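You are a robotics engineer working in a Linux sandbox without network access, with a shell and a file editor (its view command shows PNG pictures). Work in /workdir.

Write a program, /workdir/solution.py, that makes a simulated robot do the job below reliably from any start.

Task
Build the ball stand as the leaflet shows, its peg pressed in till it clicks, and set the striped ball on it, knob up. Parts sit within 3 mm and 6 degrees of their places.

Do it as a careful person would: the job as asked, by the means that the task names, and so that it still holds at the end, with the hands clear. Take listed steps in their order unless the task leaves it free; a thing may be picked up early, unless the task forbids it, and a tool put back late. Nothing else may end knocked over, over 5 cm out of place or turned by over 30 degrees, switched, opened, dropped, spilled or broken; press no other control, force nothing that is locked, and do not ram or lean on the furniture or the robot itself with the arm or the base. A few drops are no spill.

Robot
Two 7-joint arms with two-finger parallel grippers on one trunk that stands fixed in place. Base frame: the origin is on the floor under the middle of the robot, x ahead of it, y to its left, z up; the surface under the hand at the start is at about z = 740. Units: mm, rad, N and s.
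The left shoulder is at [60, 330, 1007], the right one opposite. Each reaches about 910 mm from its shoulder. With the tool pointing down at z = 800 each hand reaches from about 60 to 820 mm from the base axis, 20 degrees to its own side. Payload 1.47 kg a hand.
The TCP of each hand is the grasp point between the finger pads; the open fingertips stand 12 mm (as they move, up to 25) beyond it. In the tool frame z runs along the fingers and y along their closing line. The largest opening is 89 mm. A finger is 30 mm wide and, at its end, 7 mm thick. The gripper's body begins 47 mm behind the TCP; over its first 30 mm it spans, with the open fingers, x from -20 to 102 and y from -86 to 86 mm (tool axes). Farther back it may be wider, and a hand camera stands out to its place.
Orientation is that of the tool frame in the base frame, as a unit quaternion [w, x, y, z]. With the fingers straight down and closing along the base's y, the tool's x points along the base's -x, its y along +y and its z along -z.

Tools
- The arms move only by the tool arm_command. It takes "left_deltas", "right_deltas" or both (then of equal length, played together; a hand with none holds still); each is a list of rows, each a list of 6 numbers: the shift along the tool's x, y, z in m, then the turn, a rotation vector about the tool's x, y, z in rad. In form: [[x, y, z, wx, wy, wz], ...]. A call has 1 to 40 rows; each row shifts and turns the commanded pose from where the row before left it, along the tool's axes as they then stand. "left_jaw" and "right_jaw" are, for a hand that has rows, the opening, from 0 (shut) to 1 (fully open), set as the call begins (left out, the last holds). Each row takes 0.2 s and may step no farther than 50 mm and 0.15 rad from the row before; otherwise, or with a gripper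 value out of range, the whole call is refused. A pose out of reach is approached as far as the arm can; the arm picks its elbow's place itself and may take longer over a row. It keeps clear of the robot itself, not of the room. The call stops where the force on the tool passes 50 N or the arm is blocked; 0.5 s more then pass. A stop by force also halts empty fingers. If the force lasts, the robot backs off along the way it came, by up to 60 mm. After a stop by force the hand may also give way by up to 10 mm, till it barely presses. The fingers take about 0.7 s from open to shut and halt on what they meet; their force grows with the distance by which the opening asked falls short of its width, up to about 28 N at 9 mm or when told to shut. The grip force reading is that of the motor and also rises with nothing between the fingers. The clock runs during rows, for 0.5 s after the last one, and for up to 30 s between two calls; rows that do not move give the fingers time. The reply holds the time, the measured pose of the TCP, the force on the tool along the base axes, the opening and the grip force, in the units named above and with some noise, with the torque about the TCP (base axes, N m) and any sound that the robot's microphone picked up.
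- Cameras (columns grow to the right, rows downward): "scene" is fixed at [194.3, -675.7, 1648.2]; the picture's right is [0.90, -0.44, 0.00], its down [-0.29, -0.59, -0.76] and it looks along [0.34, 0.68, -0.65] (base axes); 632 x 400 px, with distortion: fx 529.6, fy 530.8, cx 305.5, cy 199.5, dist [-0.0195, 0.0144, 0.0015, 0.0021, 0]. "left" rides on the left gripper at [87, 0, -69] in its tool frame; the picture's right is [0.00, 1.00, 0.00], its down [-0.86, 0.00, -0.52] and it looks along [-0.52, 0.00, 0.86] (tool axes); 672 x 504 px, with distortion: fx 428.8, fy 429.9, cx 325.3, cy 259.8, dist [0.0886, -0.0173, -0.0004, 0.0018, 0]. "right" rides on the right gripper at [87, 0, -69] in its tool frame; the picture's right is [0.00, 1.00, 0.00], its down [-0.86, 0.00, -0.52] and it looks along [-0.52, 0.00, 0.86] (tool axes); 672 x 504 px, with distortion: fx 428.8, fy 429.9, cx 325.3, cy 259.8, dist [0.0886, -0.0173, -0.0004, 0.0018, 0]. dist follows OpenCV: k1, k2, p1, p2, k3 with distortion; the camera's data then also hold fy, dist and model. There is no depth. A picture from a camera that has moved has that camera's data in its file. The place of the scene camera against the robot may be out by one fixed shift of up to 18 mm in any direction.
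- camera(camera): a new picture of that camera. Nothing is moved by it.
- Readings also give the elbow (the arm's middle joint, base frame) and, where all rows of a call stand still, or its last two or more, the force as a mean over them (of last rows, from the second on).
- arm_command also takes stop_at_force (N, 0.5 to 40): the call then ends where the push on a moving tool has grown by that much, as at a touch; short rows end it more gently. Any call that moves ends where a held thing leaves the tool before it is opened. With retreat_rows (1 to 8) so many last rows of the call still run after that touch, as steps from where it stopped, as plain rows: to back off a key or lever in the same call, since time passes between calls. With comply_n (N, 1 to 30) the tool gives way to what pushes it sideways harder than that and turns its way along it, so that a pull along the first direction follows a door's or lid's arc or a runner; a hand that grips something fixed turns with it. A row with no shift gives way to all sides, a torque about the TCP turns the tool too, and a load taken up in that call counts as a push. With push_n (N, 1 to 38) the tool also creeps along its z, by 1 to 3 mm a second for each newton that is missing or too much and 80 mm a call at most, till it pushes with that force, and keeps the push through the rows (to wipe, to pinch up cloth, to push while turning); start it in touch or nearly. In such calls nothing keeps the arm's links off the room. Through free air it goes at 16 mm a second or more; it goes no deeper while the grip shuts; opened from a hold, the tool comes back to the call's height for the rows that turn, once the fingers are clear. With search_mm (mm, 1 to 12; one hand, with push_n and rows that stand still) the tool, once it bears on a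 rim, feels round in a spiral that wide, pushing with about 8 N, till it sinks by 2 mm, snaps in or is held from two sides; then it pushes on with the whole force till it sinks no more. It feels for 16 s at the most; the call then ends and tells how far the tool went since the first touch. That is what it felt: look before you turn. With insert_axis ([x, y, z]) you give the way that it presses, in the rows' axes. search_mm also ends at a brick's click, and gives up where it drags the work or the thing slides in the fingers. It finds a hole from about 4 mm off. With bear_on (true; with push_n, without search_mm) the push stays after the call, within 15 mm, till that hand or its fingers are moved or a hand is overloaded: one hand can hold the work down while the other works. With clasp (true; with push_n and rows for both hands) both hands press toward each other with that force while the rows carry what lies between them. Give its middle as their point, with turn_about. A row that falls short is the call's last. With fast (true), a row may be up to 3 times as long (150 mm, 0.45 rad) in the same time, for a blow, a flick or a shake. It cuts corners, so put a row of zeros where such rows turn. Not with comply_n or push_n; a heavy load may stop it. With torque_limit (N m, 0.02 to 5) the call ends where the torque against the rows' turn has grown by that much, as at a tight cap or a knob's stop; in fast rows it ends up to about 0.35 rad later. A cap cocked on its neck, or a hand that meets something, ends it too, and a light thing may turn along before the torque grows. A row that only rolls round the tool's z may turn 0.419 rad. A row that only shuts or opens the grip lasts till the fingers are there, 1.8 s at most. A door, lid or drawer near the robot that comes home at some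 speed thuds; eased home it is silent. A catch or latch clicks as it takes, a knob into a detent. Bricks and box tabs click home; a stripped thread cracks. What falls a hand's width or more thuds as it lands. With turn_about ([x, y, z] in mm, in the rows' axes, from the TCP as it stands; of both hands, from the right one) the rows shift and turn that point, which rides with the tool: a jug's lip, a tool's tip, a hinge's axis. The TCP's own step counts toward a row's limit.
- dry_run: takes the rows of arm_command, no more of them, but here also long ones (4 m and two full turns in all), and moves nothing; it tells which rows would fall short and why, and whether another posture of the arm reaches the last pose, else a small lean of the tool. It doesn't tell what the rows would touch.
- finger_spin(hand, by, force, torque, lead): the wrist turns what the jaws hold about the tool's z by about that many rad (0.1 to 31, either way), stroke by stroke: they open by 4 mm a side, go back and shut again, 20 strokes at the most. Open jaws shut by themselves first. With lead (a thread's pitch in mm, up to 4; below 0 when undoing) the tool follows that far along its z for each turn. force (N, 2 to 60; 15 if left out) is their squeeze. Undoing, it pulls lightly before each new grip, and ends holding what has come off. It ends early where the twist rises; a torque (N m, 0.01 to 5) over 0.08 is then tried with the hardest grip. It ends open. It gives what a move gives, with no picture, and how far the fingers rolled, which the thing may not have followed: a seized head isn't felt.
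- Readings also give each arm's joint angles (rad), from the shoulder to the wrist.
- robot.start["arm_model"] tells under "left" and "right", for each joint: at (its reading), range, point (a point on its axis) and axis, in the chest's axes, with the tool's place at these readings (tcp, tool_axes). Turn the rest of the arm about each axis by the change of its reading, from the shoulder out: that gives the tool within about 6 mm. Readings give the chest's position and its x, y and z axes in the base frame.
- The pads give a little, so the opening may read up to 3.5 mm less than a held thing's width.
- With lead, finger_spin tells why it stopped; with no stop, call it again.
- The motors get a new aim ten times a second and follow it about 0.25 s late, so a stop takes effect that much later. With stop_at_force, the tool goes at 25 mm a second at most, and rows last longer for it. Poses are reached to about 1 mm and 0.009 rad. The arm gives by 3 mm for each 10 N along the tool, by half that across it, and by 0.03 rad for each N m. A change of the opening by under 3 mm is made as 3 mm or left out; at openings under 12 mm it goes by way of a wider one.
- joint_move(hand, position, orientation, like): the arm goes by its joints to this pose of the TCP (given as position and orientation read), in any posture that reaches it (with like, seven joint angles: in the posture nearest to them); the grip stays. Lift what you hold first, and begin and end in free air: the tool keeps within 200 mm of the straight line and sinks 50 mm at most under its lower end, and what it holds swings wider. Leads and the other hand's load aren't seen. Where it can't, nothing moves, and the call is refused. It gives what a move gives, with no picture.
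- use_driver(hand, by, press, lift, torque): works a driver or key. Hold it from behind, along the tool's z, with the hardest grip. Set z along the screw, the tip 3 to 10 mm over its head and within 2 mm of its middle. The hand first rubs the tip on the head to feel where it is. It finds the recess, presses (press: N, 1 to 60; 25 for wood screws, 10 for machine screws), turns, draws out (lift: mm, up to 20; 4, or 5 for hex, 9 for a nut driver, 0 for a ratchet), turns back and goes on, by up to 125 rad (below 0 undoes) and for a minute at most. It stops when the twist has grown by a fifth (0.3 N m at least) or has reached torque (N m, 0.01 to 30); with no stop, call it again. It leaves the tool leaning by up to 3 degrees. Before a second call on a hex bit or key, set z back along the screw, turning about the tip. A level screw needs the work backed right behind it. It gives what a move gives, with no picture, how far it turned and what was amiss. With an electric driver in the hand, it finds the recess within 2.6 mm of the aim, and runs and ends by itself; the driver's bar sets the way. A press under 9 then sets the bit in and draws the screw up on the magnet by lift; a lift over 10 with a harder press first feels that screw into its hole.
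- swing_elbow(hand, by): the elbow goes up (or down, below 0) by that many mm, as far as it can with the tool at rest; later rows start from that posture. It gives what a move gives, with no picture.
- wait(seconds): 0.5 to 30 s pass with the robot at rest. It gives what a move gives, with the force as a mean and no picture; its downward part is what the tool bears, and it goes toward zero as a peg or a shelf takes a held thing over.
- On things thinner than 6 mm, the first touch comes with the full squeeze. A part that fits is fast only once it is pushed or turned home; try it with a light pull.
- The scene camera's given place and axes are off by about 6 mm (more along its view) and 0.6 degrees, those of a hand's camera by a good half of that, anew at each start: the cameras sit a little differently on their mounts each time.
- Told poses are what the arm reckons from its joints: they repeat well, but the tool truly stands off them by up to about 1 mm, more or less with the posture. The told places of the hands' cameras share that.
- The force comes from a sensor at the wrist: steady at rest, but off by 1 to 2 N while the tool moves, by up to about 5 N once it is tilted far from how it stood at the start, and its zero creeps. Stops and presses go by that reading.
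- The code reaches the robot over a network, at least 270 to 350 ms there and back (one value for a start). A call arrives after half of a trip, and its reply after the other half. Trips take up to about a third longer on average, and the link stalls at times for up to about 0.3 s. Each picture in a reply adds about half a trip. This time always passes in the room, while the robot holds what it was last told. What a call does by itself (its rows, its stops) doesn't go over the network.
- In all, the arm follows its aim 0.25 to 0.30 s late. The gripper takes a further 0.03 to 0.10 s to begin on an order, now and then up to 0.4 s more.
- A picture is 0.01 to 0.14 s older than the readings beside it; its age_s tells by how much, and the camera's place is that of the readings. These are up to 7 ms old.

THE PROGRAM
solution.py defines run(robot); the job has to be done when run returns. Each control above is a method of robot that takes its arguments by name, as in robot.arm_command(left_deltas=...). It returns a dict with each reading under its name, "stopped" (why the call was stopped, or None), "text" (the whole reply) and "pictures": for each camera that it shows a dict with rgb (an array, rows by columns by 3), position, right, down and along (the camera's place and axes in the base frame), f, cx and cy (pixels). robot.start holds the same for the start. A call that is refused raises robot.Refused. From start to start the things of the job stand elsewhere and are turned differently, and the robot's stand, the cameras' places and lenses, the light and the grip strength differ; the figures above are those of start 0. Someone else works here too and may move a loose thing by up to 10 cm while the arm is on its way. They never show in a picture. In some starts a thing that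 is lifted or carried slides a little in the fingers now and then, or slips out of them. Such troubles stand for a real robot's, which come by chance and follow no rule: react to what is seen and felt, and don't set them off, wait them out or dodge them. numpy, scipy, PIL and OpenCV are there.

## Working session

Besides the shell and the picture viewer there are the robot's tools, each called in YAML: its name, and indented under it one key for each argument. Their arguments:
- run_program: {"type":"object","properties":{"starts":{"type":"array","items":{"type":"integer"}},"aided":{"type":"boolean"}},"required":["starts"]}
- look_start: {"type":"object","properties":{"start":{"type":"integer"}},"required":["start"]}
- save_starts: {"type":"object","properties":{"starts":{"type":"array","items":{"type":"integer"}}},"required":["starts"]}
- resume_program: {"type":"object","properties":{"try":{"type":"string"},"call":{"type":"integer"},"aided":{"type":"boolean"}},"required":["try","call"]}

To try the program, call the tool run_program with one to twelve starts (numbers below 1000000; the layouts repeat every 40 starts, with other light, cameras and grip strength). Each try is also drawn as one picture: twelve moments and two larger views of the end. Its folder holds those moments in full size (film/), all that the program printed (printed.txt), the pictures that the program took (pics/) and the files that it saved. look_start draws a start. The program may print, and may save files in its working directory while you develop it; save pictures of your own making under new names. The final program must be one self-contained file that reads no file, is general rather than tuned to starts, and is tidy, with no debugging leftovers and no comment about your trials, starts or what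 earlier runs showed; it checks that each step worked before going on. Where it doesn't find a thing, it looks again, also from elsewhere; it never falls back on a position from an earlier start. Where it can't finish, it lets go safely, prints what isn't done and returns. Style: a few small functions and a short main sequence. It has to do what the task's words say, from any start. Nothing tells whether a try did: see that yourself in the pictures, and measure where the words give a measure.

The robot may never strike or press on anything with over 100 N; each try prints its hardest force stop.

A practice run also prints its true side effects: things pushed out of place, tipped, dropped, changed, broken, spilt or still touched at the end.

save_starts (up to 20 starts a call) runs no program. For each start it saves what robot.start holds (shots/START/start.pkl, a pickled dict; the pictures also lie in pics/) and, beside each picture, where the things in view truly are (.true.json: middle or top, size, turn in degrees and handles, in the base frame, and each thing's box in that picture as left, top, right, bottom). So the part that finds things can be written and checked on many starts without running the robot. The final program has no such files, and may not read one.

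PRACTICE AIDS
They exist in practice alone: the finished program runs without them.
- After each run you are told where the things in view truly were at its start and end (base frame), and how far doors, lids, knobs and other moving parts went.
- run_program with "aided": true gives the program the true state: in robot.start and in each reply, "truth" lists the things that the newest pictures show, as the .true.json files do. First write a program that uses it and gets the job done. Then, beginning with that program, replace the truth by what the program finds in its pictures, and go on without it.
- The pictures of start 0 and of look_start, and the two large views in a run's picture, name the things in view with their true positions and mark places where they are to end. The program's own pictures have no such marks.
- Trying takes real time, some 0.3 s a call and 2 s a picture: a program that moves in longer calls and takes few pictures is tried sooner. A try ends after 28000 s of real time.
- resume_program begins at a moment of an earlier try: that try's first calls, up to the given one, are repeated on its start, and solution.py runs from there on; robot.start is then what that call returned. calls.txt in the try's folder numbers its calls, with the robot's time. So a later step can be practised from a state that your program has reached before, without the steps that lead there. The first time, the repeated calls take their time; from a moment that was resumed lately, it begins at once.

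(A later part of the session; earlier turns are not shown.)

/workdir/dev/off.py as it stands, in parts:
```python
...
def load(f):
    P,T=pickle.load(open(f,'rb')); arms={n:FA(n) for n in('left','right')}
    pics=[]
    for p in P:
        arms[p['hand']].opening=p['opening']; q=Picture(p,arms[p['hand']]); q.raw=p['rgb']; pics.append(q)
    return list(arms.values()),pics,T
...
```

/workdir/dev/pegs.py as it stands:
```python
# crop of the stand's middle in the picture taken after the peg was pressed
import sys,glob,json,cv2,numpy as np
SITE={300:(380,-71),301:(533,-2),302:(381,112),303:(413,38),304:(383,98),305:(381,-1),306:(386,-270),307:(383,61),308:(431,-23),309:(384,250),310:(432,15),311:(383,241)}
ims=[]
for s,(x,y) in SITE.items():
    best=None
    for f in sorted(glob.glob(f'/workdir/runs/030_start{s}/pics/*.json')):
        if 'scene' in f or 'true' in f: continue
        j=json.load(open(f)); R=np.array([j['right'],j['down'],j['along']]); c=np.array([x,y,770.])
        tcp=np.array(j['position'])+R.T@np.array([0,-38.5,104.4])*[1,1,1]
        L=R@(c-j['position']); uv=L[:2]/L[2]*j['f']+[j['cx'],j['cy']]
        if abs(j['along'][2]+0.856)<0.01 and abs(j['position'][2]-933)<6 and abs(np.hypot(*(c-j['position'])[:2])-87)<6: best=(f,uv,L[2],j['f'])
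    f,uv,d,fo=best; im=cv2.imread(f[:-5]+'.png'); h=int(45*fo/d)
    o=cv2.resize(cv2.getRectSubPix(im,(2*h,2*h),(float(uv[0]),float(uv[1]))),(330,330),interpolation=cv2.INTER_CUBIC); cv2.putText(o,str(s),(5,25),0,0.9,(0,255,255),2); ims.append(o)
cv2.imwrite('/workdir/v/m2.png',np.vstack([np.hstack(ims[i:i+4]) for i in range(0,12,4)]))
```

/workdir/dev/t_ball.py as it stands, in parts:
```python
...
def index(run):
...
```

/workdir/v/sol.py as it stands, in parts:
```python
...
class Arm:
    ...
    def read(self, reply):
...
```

View /workdir/v/m.png

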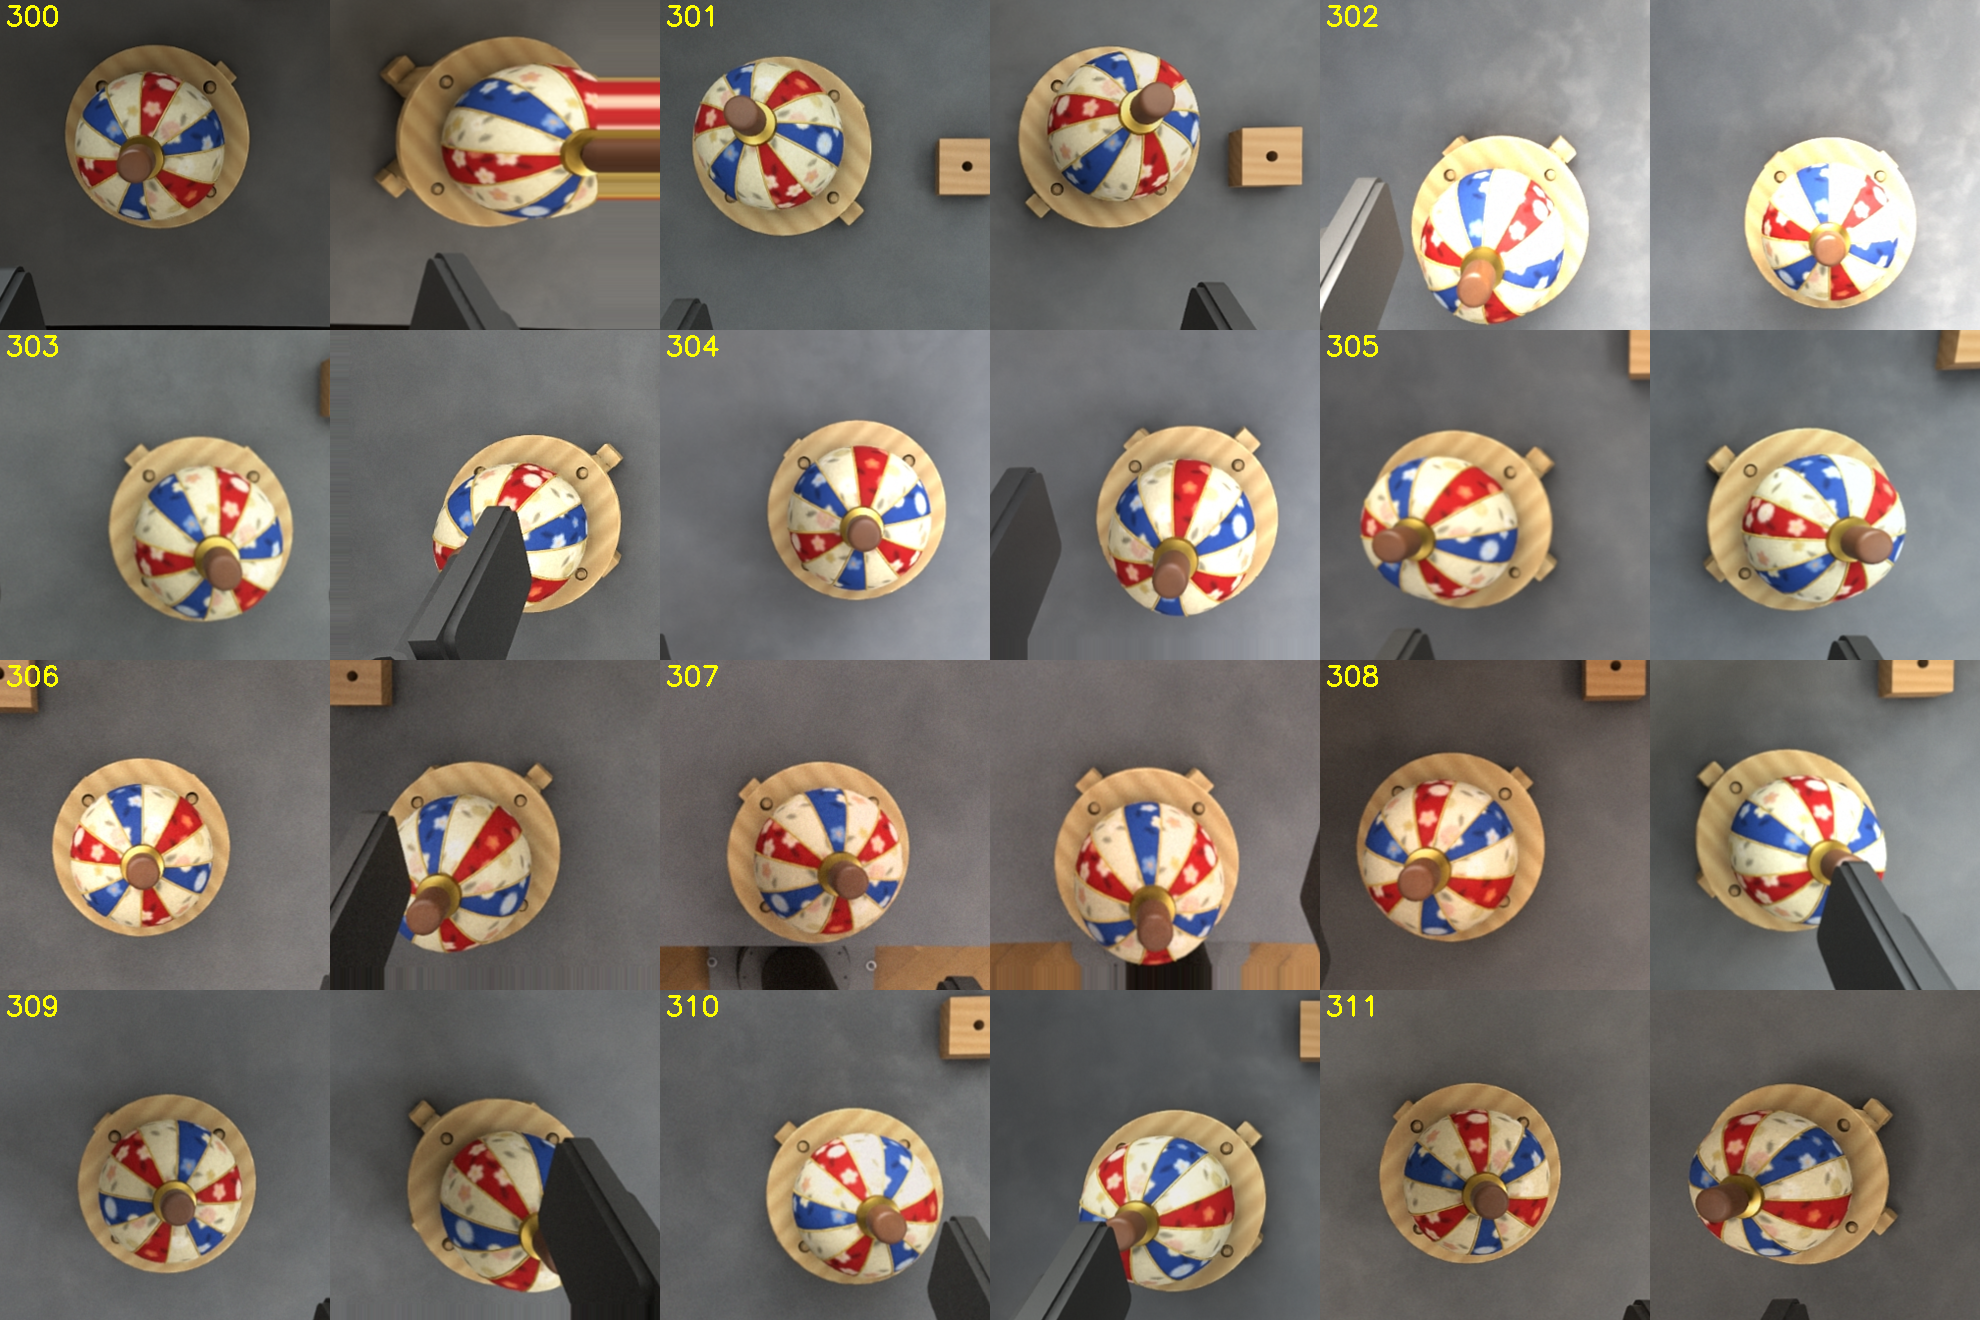

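View /workdir/v/m2.png

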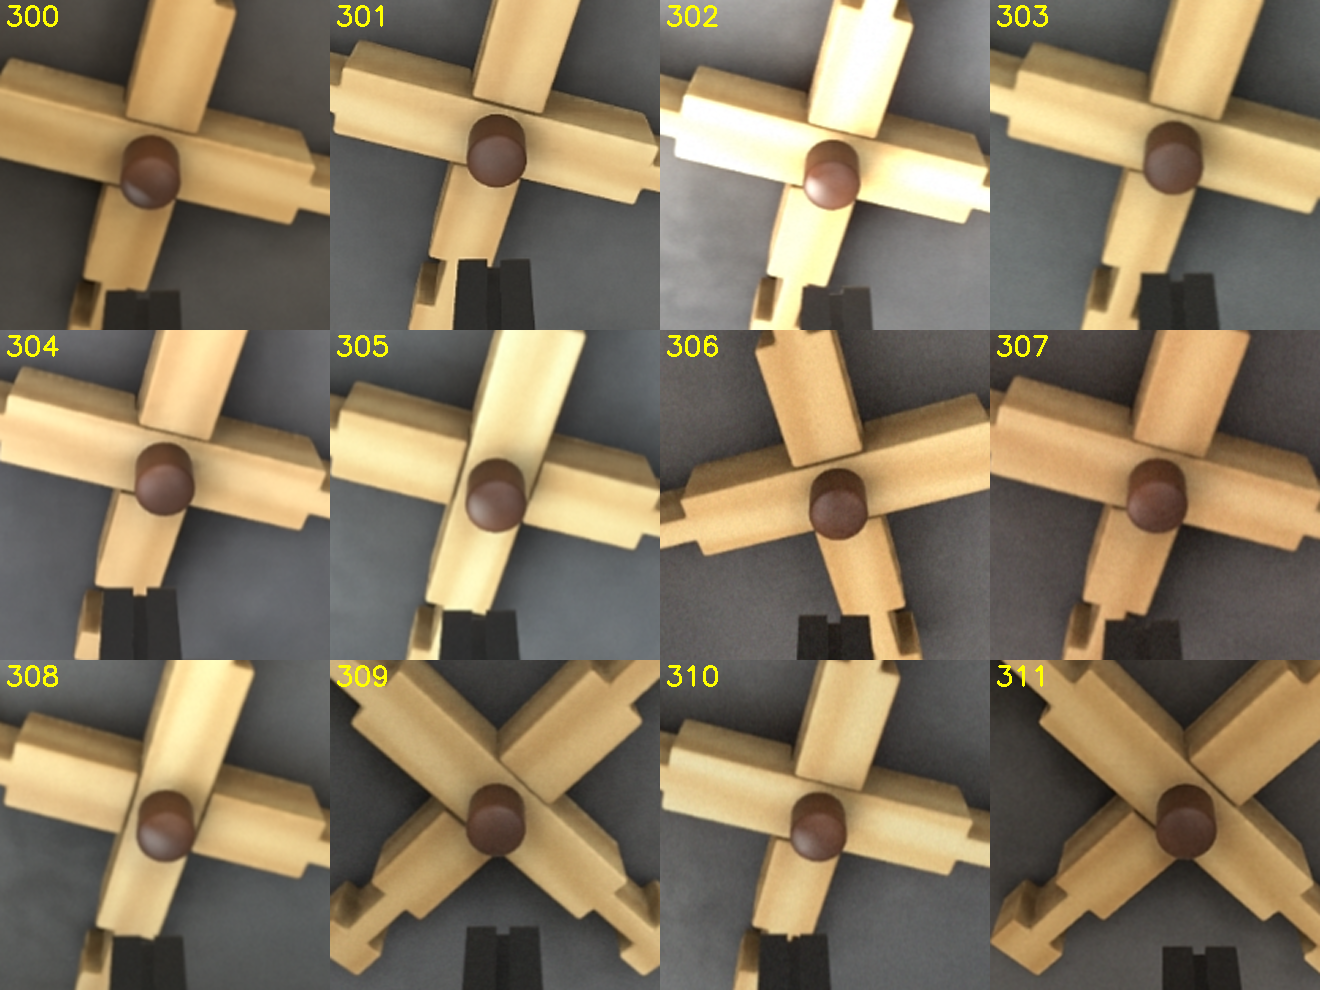

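```bash
cd /workdir; cat > dev/posts.py <<'EOF'
# the stand as last seen from above before the ring goes on, and the peg just before each peg setback
import glob,json,cv2,numpy as np
SITE={300:(380,-71),301:(533,-2),302:(381,112),303:(413,38),304:(383,98),305:(381,-1),306:(386,-270),307:(383,61),308:(431,-23),309:(384,250),310:(432,15),311:(383,241)}
def frames(s):
    out=[]
    for f in sorted(glob.glob(f'/workdir/runs/030_start{s}/pics/*.json')):
        if 'scene' in f or 'true' in f: continue
        out.append((f[:-5]+'.png',json.load(open(f))))
    return out
def label(o,t): cv2.putText(o,t,(5,25),0,0.8,(0,255,255),2); return o
ims=[]
for s,(x,y) in SITE.items():
    F=frames(s); near=[i for i,(f,j) in enumerate(F) if j['position'][2]<1045 and np.hypot(j['position'][0]-x,j['position'][1]-y)<150]
    groups=np.split(near,np.where(np.diff(near)>1)[0]+1)
    groups=[g for g in groups if len(g)>=3]
    f,j=F[groups[-3][-1]]
    ims.append(label(cv2.resize(cv2.imread(f),(448,336)),str(s)))
cv2.imwrite('/workdir/v/m.png',np.vstack([np.hstack(ims[i:i+4]) for i in range(0,12,4)]))
ims=[]
for s in (300,309):
    F=frames(s); starts=[i for i,(f,j) in enumerate(F) if np.linalg.norm(np.array(j['position'])-[420,270,1140])<6]
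    for i in starts[1:-1]:
        ims.append(np.hstack([label(cv2.resize(cv2.imread(F[k][0]),(448,336)),f'{s} {F[k][0][-13:-4]}') for k in range(i-4,i)]))
cv2.imwrite('/workdir/v/m2.png',np.vstack(ims))
EOF
python dev/posts.py
```

```text
(no output)
```

View /workdir/v/m.png

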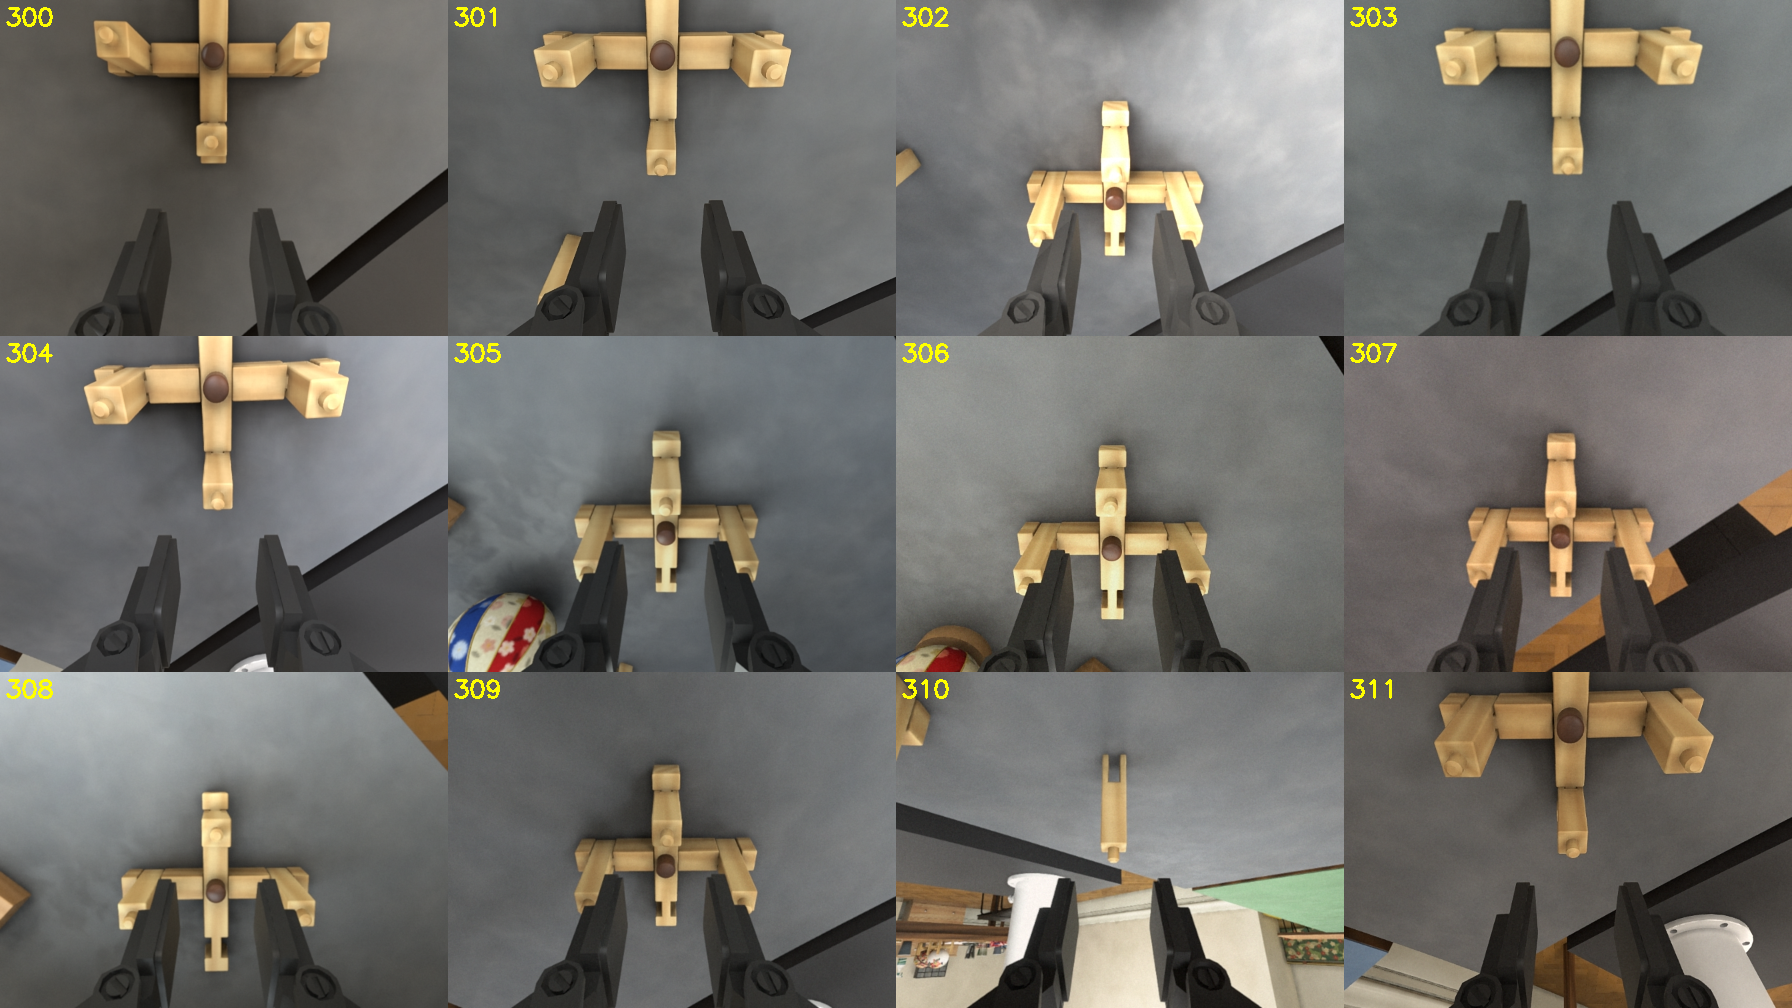

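View /workdir/v/m2.png

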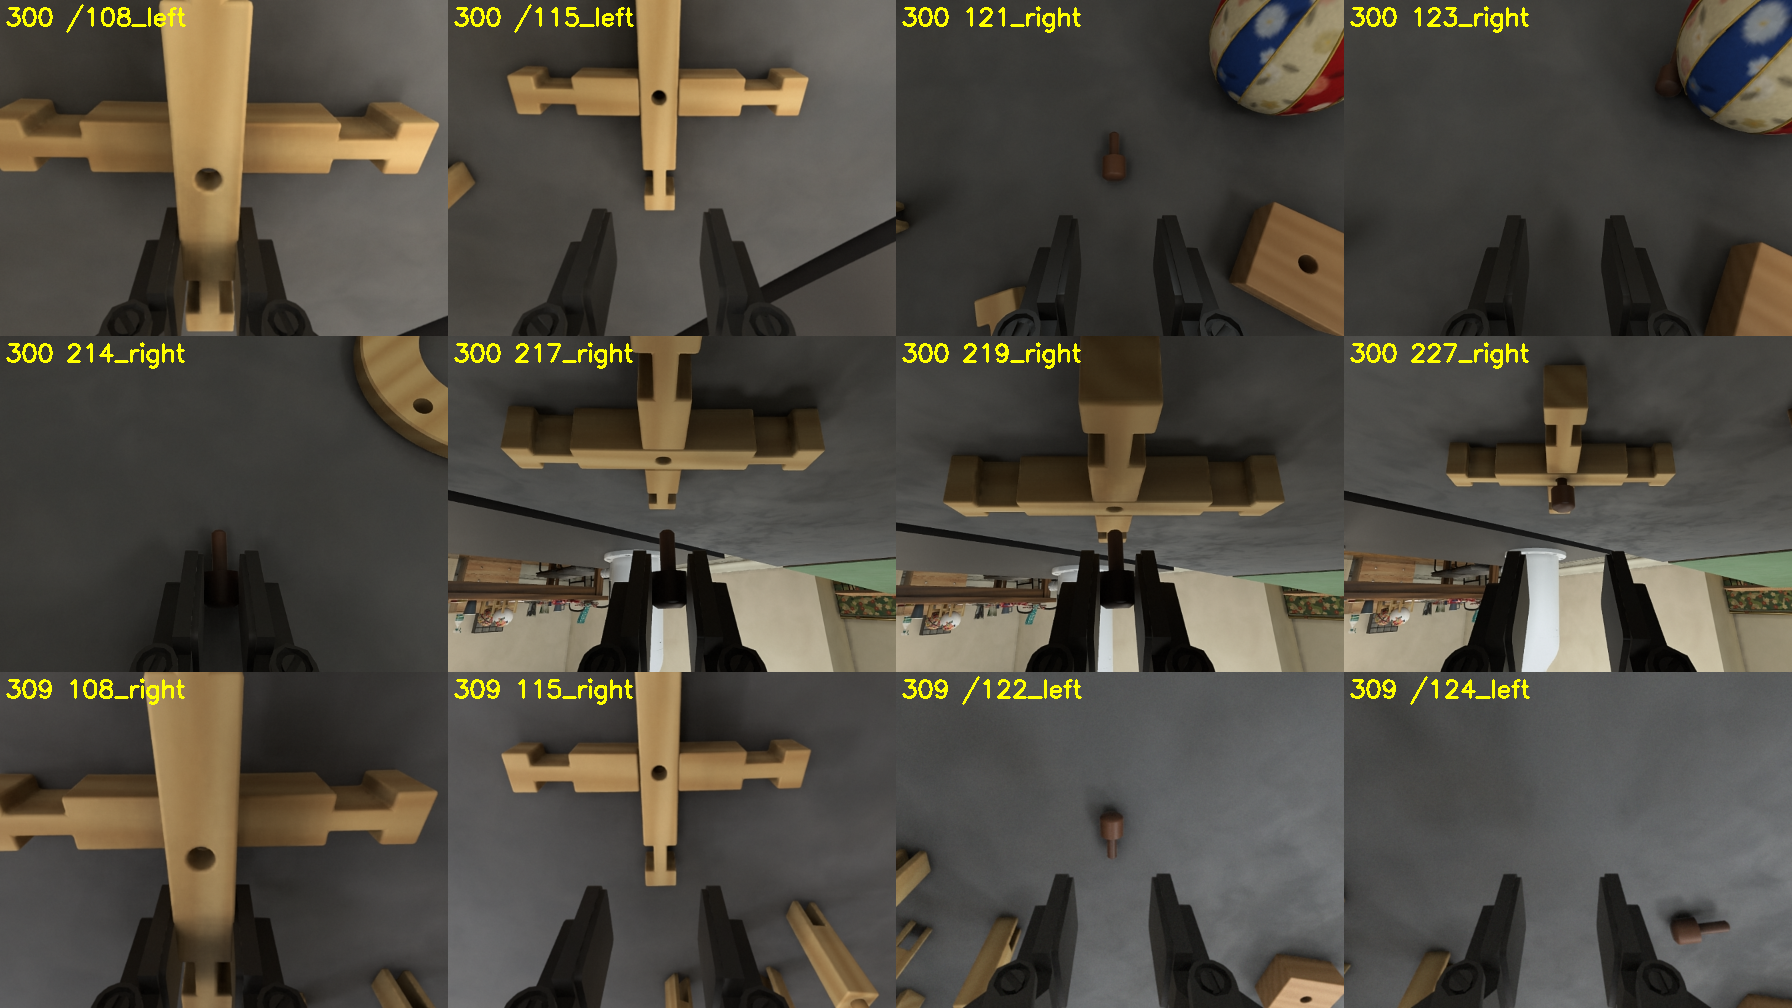

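```bash
cd /workdir; python - <<'EOF'
s=open('dev/posts.py').read()
s=s[:s.index("ims=[]\nfor s in (300,309)")].replace("groups[-3][-1]","groups[-2][-1]")
exec(s)
EOF
```

```text
(no output)
```

View /workdir/v/m.png

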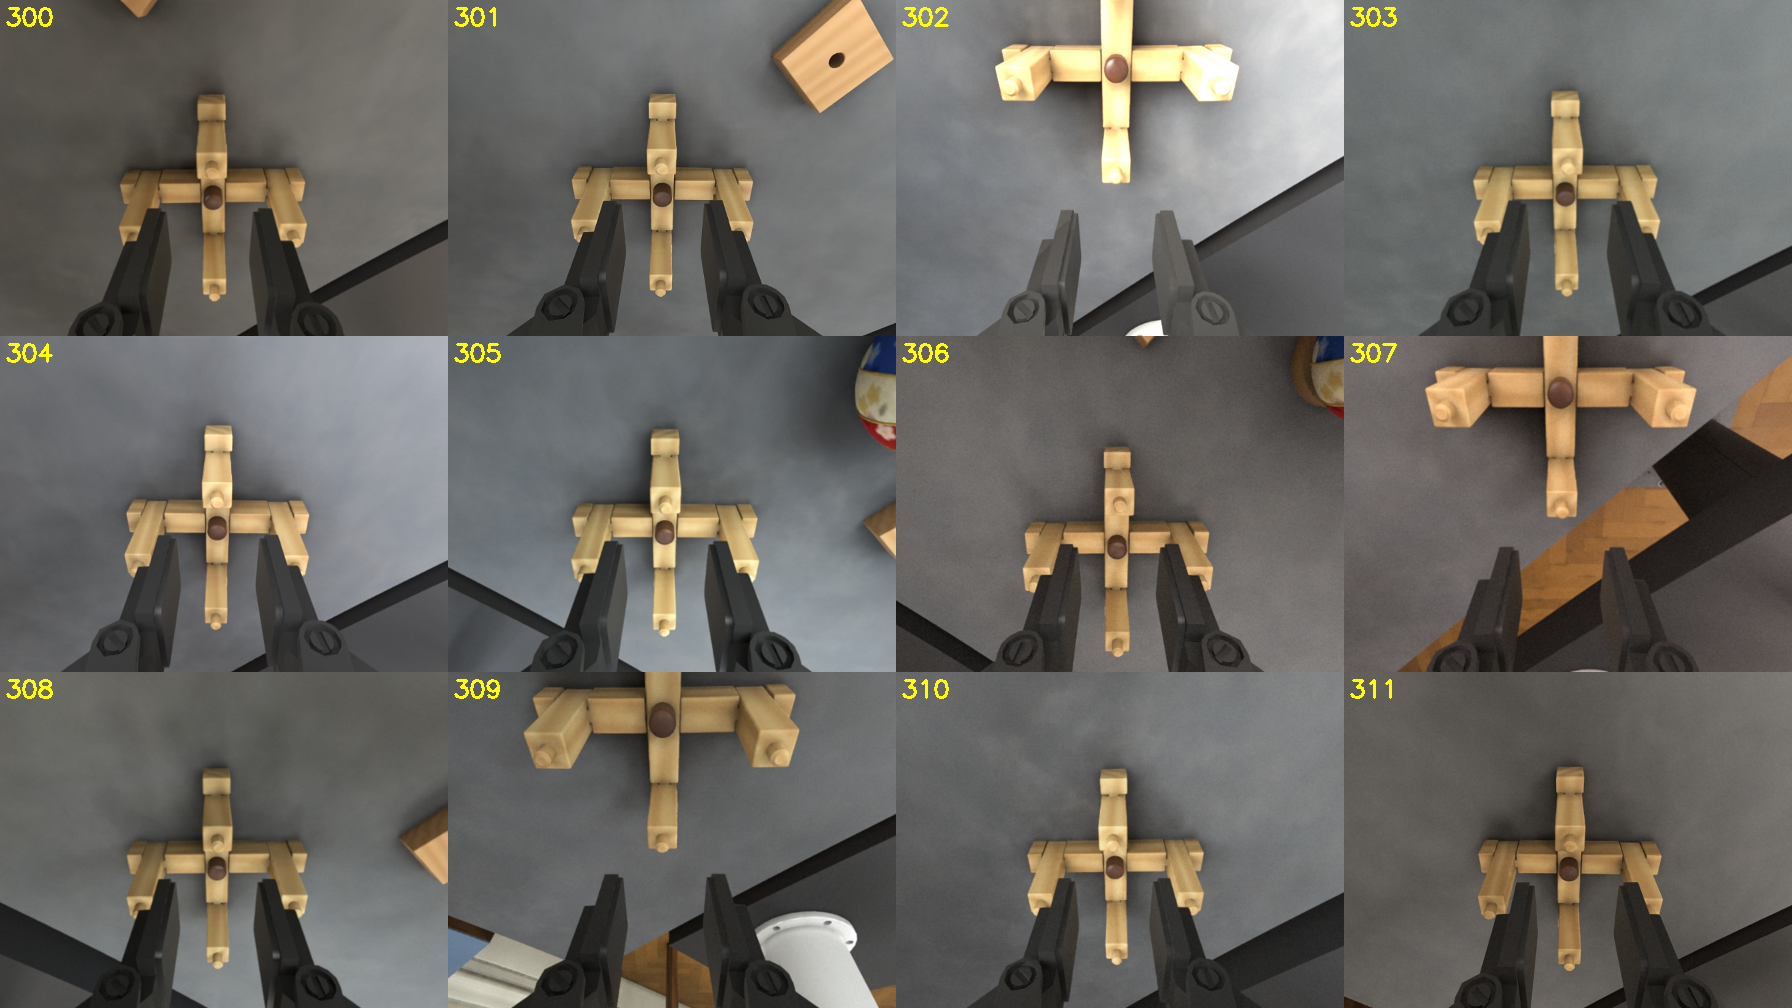

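run_program:
  starts: [312,313,314,315,316,318,319,322,324,329,334,338]

```text
start 312: the program ran to its end; ended at 979 s after 460 calls; force stops 0; side effects: none; picture: runs/031_start312/film.png
truly, at the start (base frame, mm): lower rail middle [596.0, 120.0, 752.0], turned -117.0 degrees; cross rail middle [502.0, 180.0, 752.0], turned -103.0 degrees; slotted post middle [694.0, 256.0, 782.0], turned -11.0 degrees; slotted post middle [575.0, 331.0, 782.0], turned -115.0 degrees; slotted post middle [669.0, 177.0, 782.0], turned -68.0 degrees; slotted post middle [688.0, 341.0, 782.0], turned -12.0 degrees; top ring middle [700.0, -57.0, 745.0], turned 109.0 degrees; striped ball middle [440.0, -190.0, 809.0], turned -60.0 degrees; locking peg middle [576.0, 228.0, 748.0], turned -43.0 degrees; peg block middle [525.0, -55.0, 752.0], turned -90.0 degrees; cork ring middle [440.0, -190.0, 747.0], turned -60.0 degrees
truly, at the end (base frame, mm): cross rail middle [382.0, 21.0, 752.0], turned -46.0 degrees; slotted post middle [344.0, 60.0, 782.0], turned -45.0 degrees; top ring middle [382.0, 21.0, 819.0], turned 135.0 degrees; striped ball middle [382.0, 21.0, 869.0], turned -30.0 degrees; cork ring middle [440.0, -191.0, 747.0], turned -60.0 degrees
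Setback: the post slipped out of the fingers.
The stand is built and the ball sits on it.

start 313: the program ran to its end; ended at 956 s after 439 calls; force stops 1, the hardest at 50 N; side effects: none; picture: runs/031_start313/film.png
truly, at the start (base frame, mm): lower rail middle [653.0, 64.0, 752.0], turned -43.0 degrees; cross rail middle [476.0, 103.0, 752.0], turned -57.0 degrees; slotted post middle [627.0, 157.0, 782.0], turned -26.0 degrees; slotted post middle [489.0, 286.0, 782.0], turned -100.0 degrees; slotted post middle [682.0, 205.0, 782.0], turned -84.0 degrees; slotted post middle [639.0, 347.0, 782.0], turned 26.0 degrees; top ring middle [784.0, -108.0, 745.0], turned 21.0 degrees; striped ball middle [737.0, -297.0, 781.0], turned 104.0 degrees; locking peg middle [506.0, -86.0, 748.0], turned -27.0 degrees; peg block middle [575.0, -105.0, 752.0], turned -90.0 degrees; cork ring middle [625.0, -265.0, 747.0], turned -90.0 degrees
truly, at the end (base frame, mm): lower rail middle [383.0, -183.0, 752.0], turned -134.0 degrees; cross rail middle [383.0, -183.0, 752.0], turned -44.0 degrees; slotted post middle [346.0, -222.0, 782.0], turned -134.0 degrees; slotted post middle [422.0, -221.0, 782.0], turned -44.0 degrees; slotted post middle [421.0, -145.0, 782.0], turned -134.0 degrees; top ring middle [384.0, -183.0, 819.0], turned -45.0 degrees; striped ball middle [384.0, -183.0, 869.0], turned -17.0 degrees
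Setback: the post slipped out of the fingers.
The stand is built and the ball sits on it.

start 314: the program ran to its end; ended at 706 s after 330 calls; force stops 0; side effects: none; picture: runs/031_start314/film.png
truly, at the start (base frame, mm): lower rail middle [633.0, -176.0, 752.0], turned -90.0 degrees; cross rail middle [738.0, -42.0, 752.0], turned -24.0 degrees; slotted post middle [645.0, 49.0, 782.0], turned -27.0 degrees; slotted post middle [631.0, 124.0, 782.0], turned -59.0 degrees; slotted post middle [698.0, 118.0, 782.0], turned -122.0 degrees; slotted post middle [712.0, 231.0, 782.0], turned 9.0 degrees; top ring middle [483.0, 29.0, 745.0], turned -37.0 degrees; striped ball middle [580.0, -121.0, 785.0], turned -153.0 degrees; locking peg middle [480.0, -229.0, 748.0], turned 152.0 degrees; peg block middle [575.0, -205.0, 752.0], turned -90.0 degrees; cork ring middle [625.0, -365.0, 747.0], turned -90.0 degrees; cream ball middle [468.0, 904.0, 791.0], turned 0.0 degrees
truly, at the end (base frame, mm): lower rail middle [382.0, 222.0, 752.0], turned -45.0 degrees; cross rail middle [382.0, 223.0, 752.0], turned 46.0 degrees; slotted post middle [419.0, 261.0, 782.0], turned 45.0 degrees; slotted post middle [420.0, 185.0, 782.0], turned -45.0 degrees; slotted post middle [343.0, 261.0, 782.0], turned -45.0 degrees; slotted post middle [344.0, 184.0, 782.0], turned 45.0 degrees; top ring middle [382.0, 222.0, 819.0], turned -45.0 degrees; striped ball middle [382.0, 222.0, 869.0], turned 58.0 degrees; cork ring middle [625.0, -365.0, 747.0], turned -90.0 degrees; peg block middle [575.0, -205.0, 752.0], turned -90.0 degrees
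The stand is built and the ball sits on it.

start 315: the program ran to its end; ended at 725 s after 334 calls; force stops 0; side effects: none; picture: runs/031_start315/film.png
truly, at the start (base frame, mm): lower rail middle [533.0, 55.0, 752.0], turned -64.0 degrees; cross rail middle [551.0, 369.0, 752.0], turned 29.0 degrees; slotted post middle [612.0, 121.0, 782.0], turned 29.0 degrees; slotted post middle [522.0, 205.0, 782.0], turned -73.0 degrees; slotted post middle [669.0, 158.0, 782.0], turned -75.0 degrees; slotted post middle [633.0, 223.0, 782.0], turned 0.0 degrees; top ring middle [760.0, -94.0, 745.0], turned -93.0 degrees; striped ball middle [586.0, -123.0, 785.0], turned -81.0 degrees; locking peg middle [450.0, -176.0, 748.0], turned 112.0 degrees; peg block middle [525.0, -155.0, 752.0], turned -90.0 degrees; cork ring middle [575.0, -315.0, 747.0], turned -90.0 degrees
truly, at the end (base frame, mm): lower rail middle [455.0, 10.0, 752.0], turned 46.0 degrees; cross rail middle [455.0, 10.0, 752.0], turned -44.0 degrees; slotted post middle [494.0, -28.0, 782.0], turned -45.0 degrees; slotted post middle [492.0, 49.0, 782.0], turned 45.0 degrees; top ring middle [455.0, 10.0, 819.0], turned -44.0 degrees; striped ball middle [455.0, 10.0, 869.0], turned -41.0 degrees; cork ring middle [575.0, -315.0, 747.0], turned -90.0 degrees; peg block middle [525.0, -155.0, 752.0], turned -90.0 degrees
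The stand is built and the ball sits on it.

start 316: the program ran to its end; ended at 819 s after 380 calls; force stops 0; side effects: none; picture: runs/031_start316/film.png
truly, at the start (base frame, mm): lower rail middle [444.0, 46.0, 752.0], turned 114.0 degrees; cross rail middle [753.0, 107.0, 752.0], turned 72.0 degrees; slotted post middle [662.0, 60.0, 782.0], turned -15.0 degrees; slotted post middle [641.0, 187.0, 782.0], turned -84.0 degrees; slotted post middle [692.0, 169.0, 782.0], turned -104.0 degrees; slotted post middle [574.0, 175.0, 782.0], turned -5.0 degrees; top ring middle [830.0, -176.0, 745.0], turned -15.0 degrees; striped ball middle [677.0, -44.0, 801.0], turned -173.0 degrees; locking peg middle [753.0, -375.0, 748.0], turned -157.0 degrees; peg block middle [575.0, -155.0, 752.0], turned -90.0 degrees; cork ring middle [625.0, -315.0, 747.0], turned -90.0 degrees
truly, at the end (base frame, mm): lower rail middle [452.0, -4.0, 752.0], turned -136.0 degrees; cross rail middle [453.0, -4.0, 752.0], turned -46.0 degrees; slotted post middle [490.0, -43.0, 782.0], turned -46.0 degrees; slotted post middle [491.0, 34.0, 782.0], turned 44.0 degrees; top ring middle [453.0, -4.0, 819.0], turned 44.0 degrees; striped ball middle [453.0, -4.0, 869.0], turned 112.0 degrees; locking peg middle [452.0, -4.0, 762.0], turned -54.0 degrees
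The stand is built and the ball sits on it.

start 318: the program ran to its end; ended at 1163 s after 512 calls; force stops 0; side effects: none; picture: runs/031_start318/film.png
truly, at the start (base frame, mm): lower rail middle [594.0, 45.0, 752.0], turned -16.0 degrees; cross rail middle [597.0, 348.0, 752.0], turned -25.0 degrees; slotted post middle [447.0, 119.0, 782.0], turned 34.0 degrees; slotted post middle [555.0, 154.0, 782.0], turned -72.0 degrees; slotted post middle [700.0, 147.0, 782.0], turned -123.0 degrees; slotted post middle [603.0, 140.0, 782.0], turned -23.0 degrees; top ring middle [733.0, -85.0, 745.0], turned -107.0 degrees; striped ball middle [683.0, -79.0, 811.0], turned 18.0 degrees; locking peg middle [445.0, -213.0, 748.0], turned 149.0 degrees; peg block middle [525.0, -155.0, 752.0], turned -90.0 degrees; cork ring middle [575.0, -315.0, 747.0], turned -90.0 degrees
truly, at the end (base frame, mm): lower rail middle [384.0, -33.0, 752.0], turned -45.0 degrees; slotted post middle [346.0, 5.0, 782.0], turned -45.0 degrees; top ring middle [385.0, -33.0, 819.0], turned -135.0 degrees; striped ball middle [385.0, -33.0, 869.0], turned 18.0 degrees; cork ring middle [575.0, -315.0, 747.0], turned -90.0 degrees; peg block middle [525.0, -155.0, 752.0], turned -90.0 degrees
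Setback: the cross rail slipped out of the fingers.
Setback: the post slipped out of the fingers.
Setback: the top ring slipped out of the fingers.
The stand is built and the ball sits on it.

start 319: the program ran to its end; ended at 723 s after 334 calls; force stops 0; side effects: none; picture: runs/031_start319/film.png
truly, at the start (base frame, mm): lower rail middle [415.0, -11.0, 752.0], turned -159.0 degrees; cross rail middle [556.0, -63.0, 752.0], turned -95.0 degrees; slotted post middle [567.0, 138.0, 782.0], turned -24.0 degrees; slotted post middle [583.0, 217.0, 782.0], turned -59.0 degrees; slotted post middle [627.0, 12.0, 782.0], turned -93.0 degrees; slotted post middle [607.0, 172.0, 782.0], turned 37.0 degrees; top ring middle [818.0, -204.0, 745.0], turned 68.0 degrees; striped ball middle [652.0, -155.0, 801.0], turned -86.0 degrees; locking peg middle [620.0, -63.0, 748.0], turned -65.0 degrees; peg block middle [525.0, -205.0, 752.0], turned -90.0 degrees; cork ring middle [575.0, -365.0, 747.0], turned -90.0 degrees; leaflet middle [818.0, 221.0, 873.0], turned -101.0 degrees
truly, at the end (base frame, mm): lower rail middle [401.0, 0.0, 752.0], turned 136.0 degrees; cross rail middle [401.0, 0.0, 752.0], turned 46.0 degrees; slotted post middle [362.0, 37.0, 782.0], turned -44.0 degrees; slotted post middle [440.0, -38.0, 782.0], turned -44.0 degrees; slotted post middle [439.0, 38.0, 782.0], turned 46.0 degrees; top ring middle [402.0, 0.0, 819.0], turned 136.0 degrees; striped ball middle [402.0, 0.0, 869.0], turned -71.0 degrees; cork ring middle [575.0, -365.0, 747.0], turned -90.0 degrees; peg block middle [525.0, -205.0, 752.0], turned -90.0 degrees
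The stand is built and the ball sits on it.

start 322: the program ran to its end; ended at 712 s after 333 calls; force stops 0; side effects: none; picture: runs/031_start322/film.png
truly, at the start (base frame, mm): lower rail middle [561.0, -73.0, 752.0], turned -92.0 degrees; cross rail middle [445.0, -89.0, 752.0], turned -5.0 degrees; slotted post middle [475.0, -24.0, 782.0], turned 1.0 degrees; slotted post middle [539.0, 34.0, 782.0], turned -113.0 degrees; slotted post middle [657.0, 107.0, 782.0], turned -101.0 degrees; slotted post middle [619.0, 35.0, 782.0], turned -38.0 degrees; top ring middle [811.0, -189.0, 745.0], turned -157.0 degrees; striped ball middle [809.0, -183.0, 799.0], turned -52.0 degrees; locking peg middle [422.0, -159.0, 748.0], turned -15.0 degrees; peg block middle [525.0, -255.0, 752.0], turned -90.0 degrees; cork ring middle [575.0, -415.0, 747.0], turned -90.0 degrees
truly, at the end (base frame, mm): lower rail middle [403.0, 122.0, 752.0], turned 46.0 degrees; cross rail middle [403.0, 121.0, 752.0], turned -44.0 degrees; slotted post middle [364.0, 159.0, 782.0], turned -44.0 degrees; slotted post middle [440.0, 161.0, 782.0], turned 46.0 degrees; slotted post middle [442.0, 83.0, 782.0], turned -44.0 degrees; top ring middle [403.0, 122.0, 819.0], turned 136.0 degrees; striped ball middle [403.0, 122.0, 869.0], turned -54.0 degrees; cork ring middle [575.0, -415.0, 747.0], turned -90.0 degrees; peg block middle [525.0, -255.0, 752.0], turned -90.0 degrees
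The stand is built and the ball sits on it.

start 324: the program ran to its end; ended at 730 s after 347 calls; force stops 0; side effects: none; picture: runs/031_start324/film.png
truly, at the start (base frame, mm): lower rail middle [475.0, -119.0, 752.0], turned -121.0 degrees; cross rail middle [565.0, 233.0, 752.0], turned 92.0 degrees; slotted post middle [612.0, 119.0, 782.0], turned 22.0 degrees; slotted post middle [617.0, 199.0, 782.0], turned -80.0 degrees; slotted post middle [672.0, 133.0, 782.0], turned -87.0 degrees; slotted post middle [567.0, 103.0, 782.0], turned -6.0 degrees; top ring middle [643.0, -21.0, 745.0], turned 90.0 degrees; striped ball middle [745.0, -230.0, 801.0], turned -23.0 degrees; locking peg middle [640.0, -162.0, 748.0], turned 70.0 degrees; peg block middle [575.0, -205.0, 752.0], turned -90.0 degrees; cork ring middle [625.0, -365.0, 747.0], turned -90.0 degrees
truly, at the end (base frame, mm): lower rail middle [430.0, 5.0, 752.0], turned 45.0 degrees; cross rail middle [430.0, 5.0, 752.0], turned 135.0 degrees; slotted post middle [468.0, -34.0, 782.0], turned -45.0 degrees; slotted post middle [468.0, 43.0, 782.0], turned 44.0 degrees; slotted post middle [392.0, 43.0, 782.0], turned -46.0 degrees; slotted post middle [391.0, -33.0, 782.0], turned -135.0 degrees; top ring middle [430.0, 4.0, 819.0], turned 45.0 degrees; striped ball middle [430.0, 4.0, 869.0], turned -83.0 degrees; cork ring middle [625.0, -365.0, 747.0], turned -90.0 degrees; peg block middle [575.0, -205.0, 752.0], turned -90.0 degrees
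The stand is built and the ball sits on it.

start 329: the program ran to its end; ended at 724 s after 334 calls; force stops 0; side effects: none; picture: runs/031_start329/film.png
truly, at the start (base frame, mm): lower rail middle [503.0, 24.0, 752.0], turned 96.0 degrees; cross rail middle [550.0, 204.0, 752.0], turned 95.0 degrees; slotted post middle [662.0, 104.0, 782.0], turned -17.0 degrees; slotted post middle [495.0, 275.0, 782.0], turned -81.0 degrees; slotted post middle [614.0, 237.0, 782.0], turned -103.0 degrees; slotted post middle [728.0, 285.0, 782.0], turned 4.0 degrees; top ring middle [733.0, -14.0, 745.0], turned -104.0 degrees; striped ball middle [645.0, -191.0, 783.0], turned -33.0 degrees; locking peg middle [616.0, 0.0, 748.0], turned 1.0 degrees; peg block middle [575.0, -105.0, 752.0], turned -90.0 degrees; cork ring middle [625.0, -265.0, 747.0], turned -90.0 degrees
truly, at the end (base frame, mm): lower rail middle [432.0, 12.0, 752.0], turned -135.0 degrees; cross rail middle [432.0, 12.0, 752.0], turned -44.0 degrees; slotted post middle [394.0, 50.0, 782.0], turned -45.0 degrees; slotted post middle [471.0, -26.0, 782.0], turned -45.0 degrees; slotted post middle [394.0, -26.0, 782.0], turned 45.0 degrees; slotted post middle [470.0, 50.0, 782.0], turned 45.0 degrees; top ring middle [432.0, 13.0, 819.0], turned -44.0 degrees; striped ball middle [432.0, 13.0, 869.0], turned 42.0 degrees
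The stand is built and the ball sits on it.

start 334: the program ran to its end; ended at 707 s after 334 calls; force stops 0; side effects: none; picture: runs/031_start334/film.png
truly, at the start (base frame, mm): lower rail middle [543.0, 99.0, 752.0], turned 46.0 degrees; cross rail middle [752.0, 1.0, 752.0], turned 163.0 degrees; slotted post middle [506.0, 252.0, 782.0], turned -4.0 degrees; slotted post middle [623.0, 288.0, 782.0], turned -87.0 degrees; slotted post middle [668.0, 125.0, 782.0], turned -61.0 degrees; slotted post middle [662.0, 345.0, 782.0], turned 12.0 degrees; top ring middle [753.0, -172.0, 745.0], turned -61.0 degrees; striped ball middle [728.0, -366.0, 781.0], turned -26.0 degrees; locking peg middle [580.0, -10.0, 748.0], turned -79.0 degrees; peg block middle [575.0, -105.0, 752.0], turned -90.0 degrees; cork ring middle [625.0, -265.0, 747.0], turned -90.0 degrees
truly, at the end (base frame, mm): lower rail middle [421.0, -2.0, 752.0], turned -46.0 degrees; cross rail middle [421.0, -2.0, 752.0], turned -136.0 degrees; slotted post middle [460.0, 35.0, 782.0], turned 44.0 degrees; slotted post middle [458.0, -41.0, 782.0], turned -46.0 degrees; top ring middle [421.0, -1.0, 819.0], turned -46.0 degrees; striped ball middle [421.0, -1.0, 869.0], turned 116.0 degrees; cork ring middle [625.0, -265.0, 747.0], turned -90.0 degrees
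The stand is built and the ball sits on it.

start 338: the program ran to its end; ended at 646 s after 312 calls; force stops 0; side effects: none; picture: runs/031_start338/film.png
truly, at the start (base frame, mm): lower rail middle [622.0, 31.0, 752.0], turned -106.0 degrees; cross rail middle [499.0, 224.0, 752.0], turned 90.0 degrees; slotted post middle [543.0, 135.0, 782.0], turned -29.0 degrees; slotted post middle [645.0, 332.0, 782.0], turned -67.0 degrees; slotted post middle [703.0, 210.0, 782.0], turned -126.0 degrees; slotted post middle [552.0, 222.0, 782.0], turned 18.0 degrees; top ring middle [655.0, -152.0, 745.0], turned -83.0 degrees; striped ball middle [869.0, -48.0, 801.0], turned 112.0 degrees; locking peg middle [742.0, -11.0, 748.0], turned 166.0 degrees; peg block middle [525.0, -105.0, 752.0], turned -90.0 degrees; cork ring middle [575.0, -265.0, 747.0], turned -90.0 degrees
truly, at the end (base frame, mm): lower rail middle [400.0, 33.0, 752.0], turned -45.0 degrees; cross rail middle [400.0, 33.0, 752.0], turned -135.0 degrees; slotted post middle [439.0, -5.0, 782.0], turned -44.0 degrees; slotted post middle [361.0, 71.0, 782.0], turned -44.0 degrees; top ring middle [401.0, 33.0, 819.0], turned -134.0 degrees; striped ball middle [401.0, 34.0, 869.0], turned 67.0 degrees; cork ring middle [575.0, -265.0, 747.0], turned -90.0 degrees
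The stand is built and the ball sits on it.
```

```bash
cd /workdir; python dev/ends.py 031 v/m3.png; python - <<'EOF'
import re,cv2,numpy as np
S="{312:(382,21),313:(383,-183),314:(382,222),315:(455,10),316:(452,-4),318:(384,-33),319:(401,0),322:(403,122),324:(430,5),329:(432,12),334:(421,-2),338:(400,33)}"
def prep(f): return re.sub(r"SITE=\{.*\}","SITE="+S,open(f).read()).replace('030_','031_')
exec(prep('dev/pegs.py'))
s=prep('dev/posts.py'); s=s[:s.index("ims=[]\nfor s in (300,309)")].replace("groups[-3][-1]","groups[-2][-1]"); exec(s)
a,b=cv2.imread('v/m.png'),cv2.imread('v/m2.png'); a=cv2.resize(a,(1320,742)); cv2.imwrite('v/m.png',np.vstack([a,cv2.resize(b,(1320,990))]))
c=cv2.imread('v/m3.png'); cv2.imwrite('v/m3.png',cv2.resize(c,None,fx=0.7,fy=0.7,interpolation=cv2.INTER_AREA))
EOF
cat runs/031_start313/printed.txt; grep -v -E "^[0-9]+ [0-9.]+ s (arm_command|camera|dry_run|joint_move)$" runs/031_start313/calls.txt | head; cmp solution.py runs/031_start313/solution.py && echo same
```

```text
Setback: the post slipped out of the fingers.
The stand is built and the ball sits on it.
same
```

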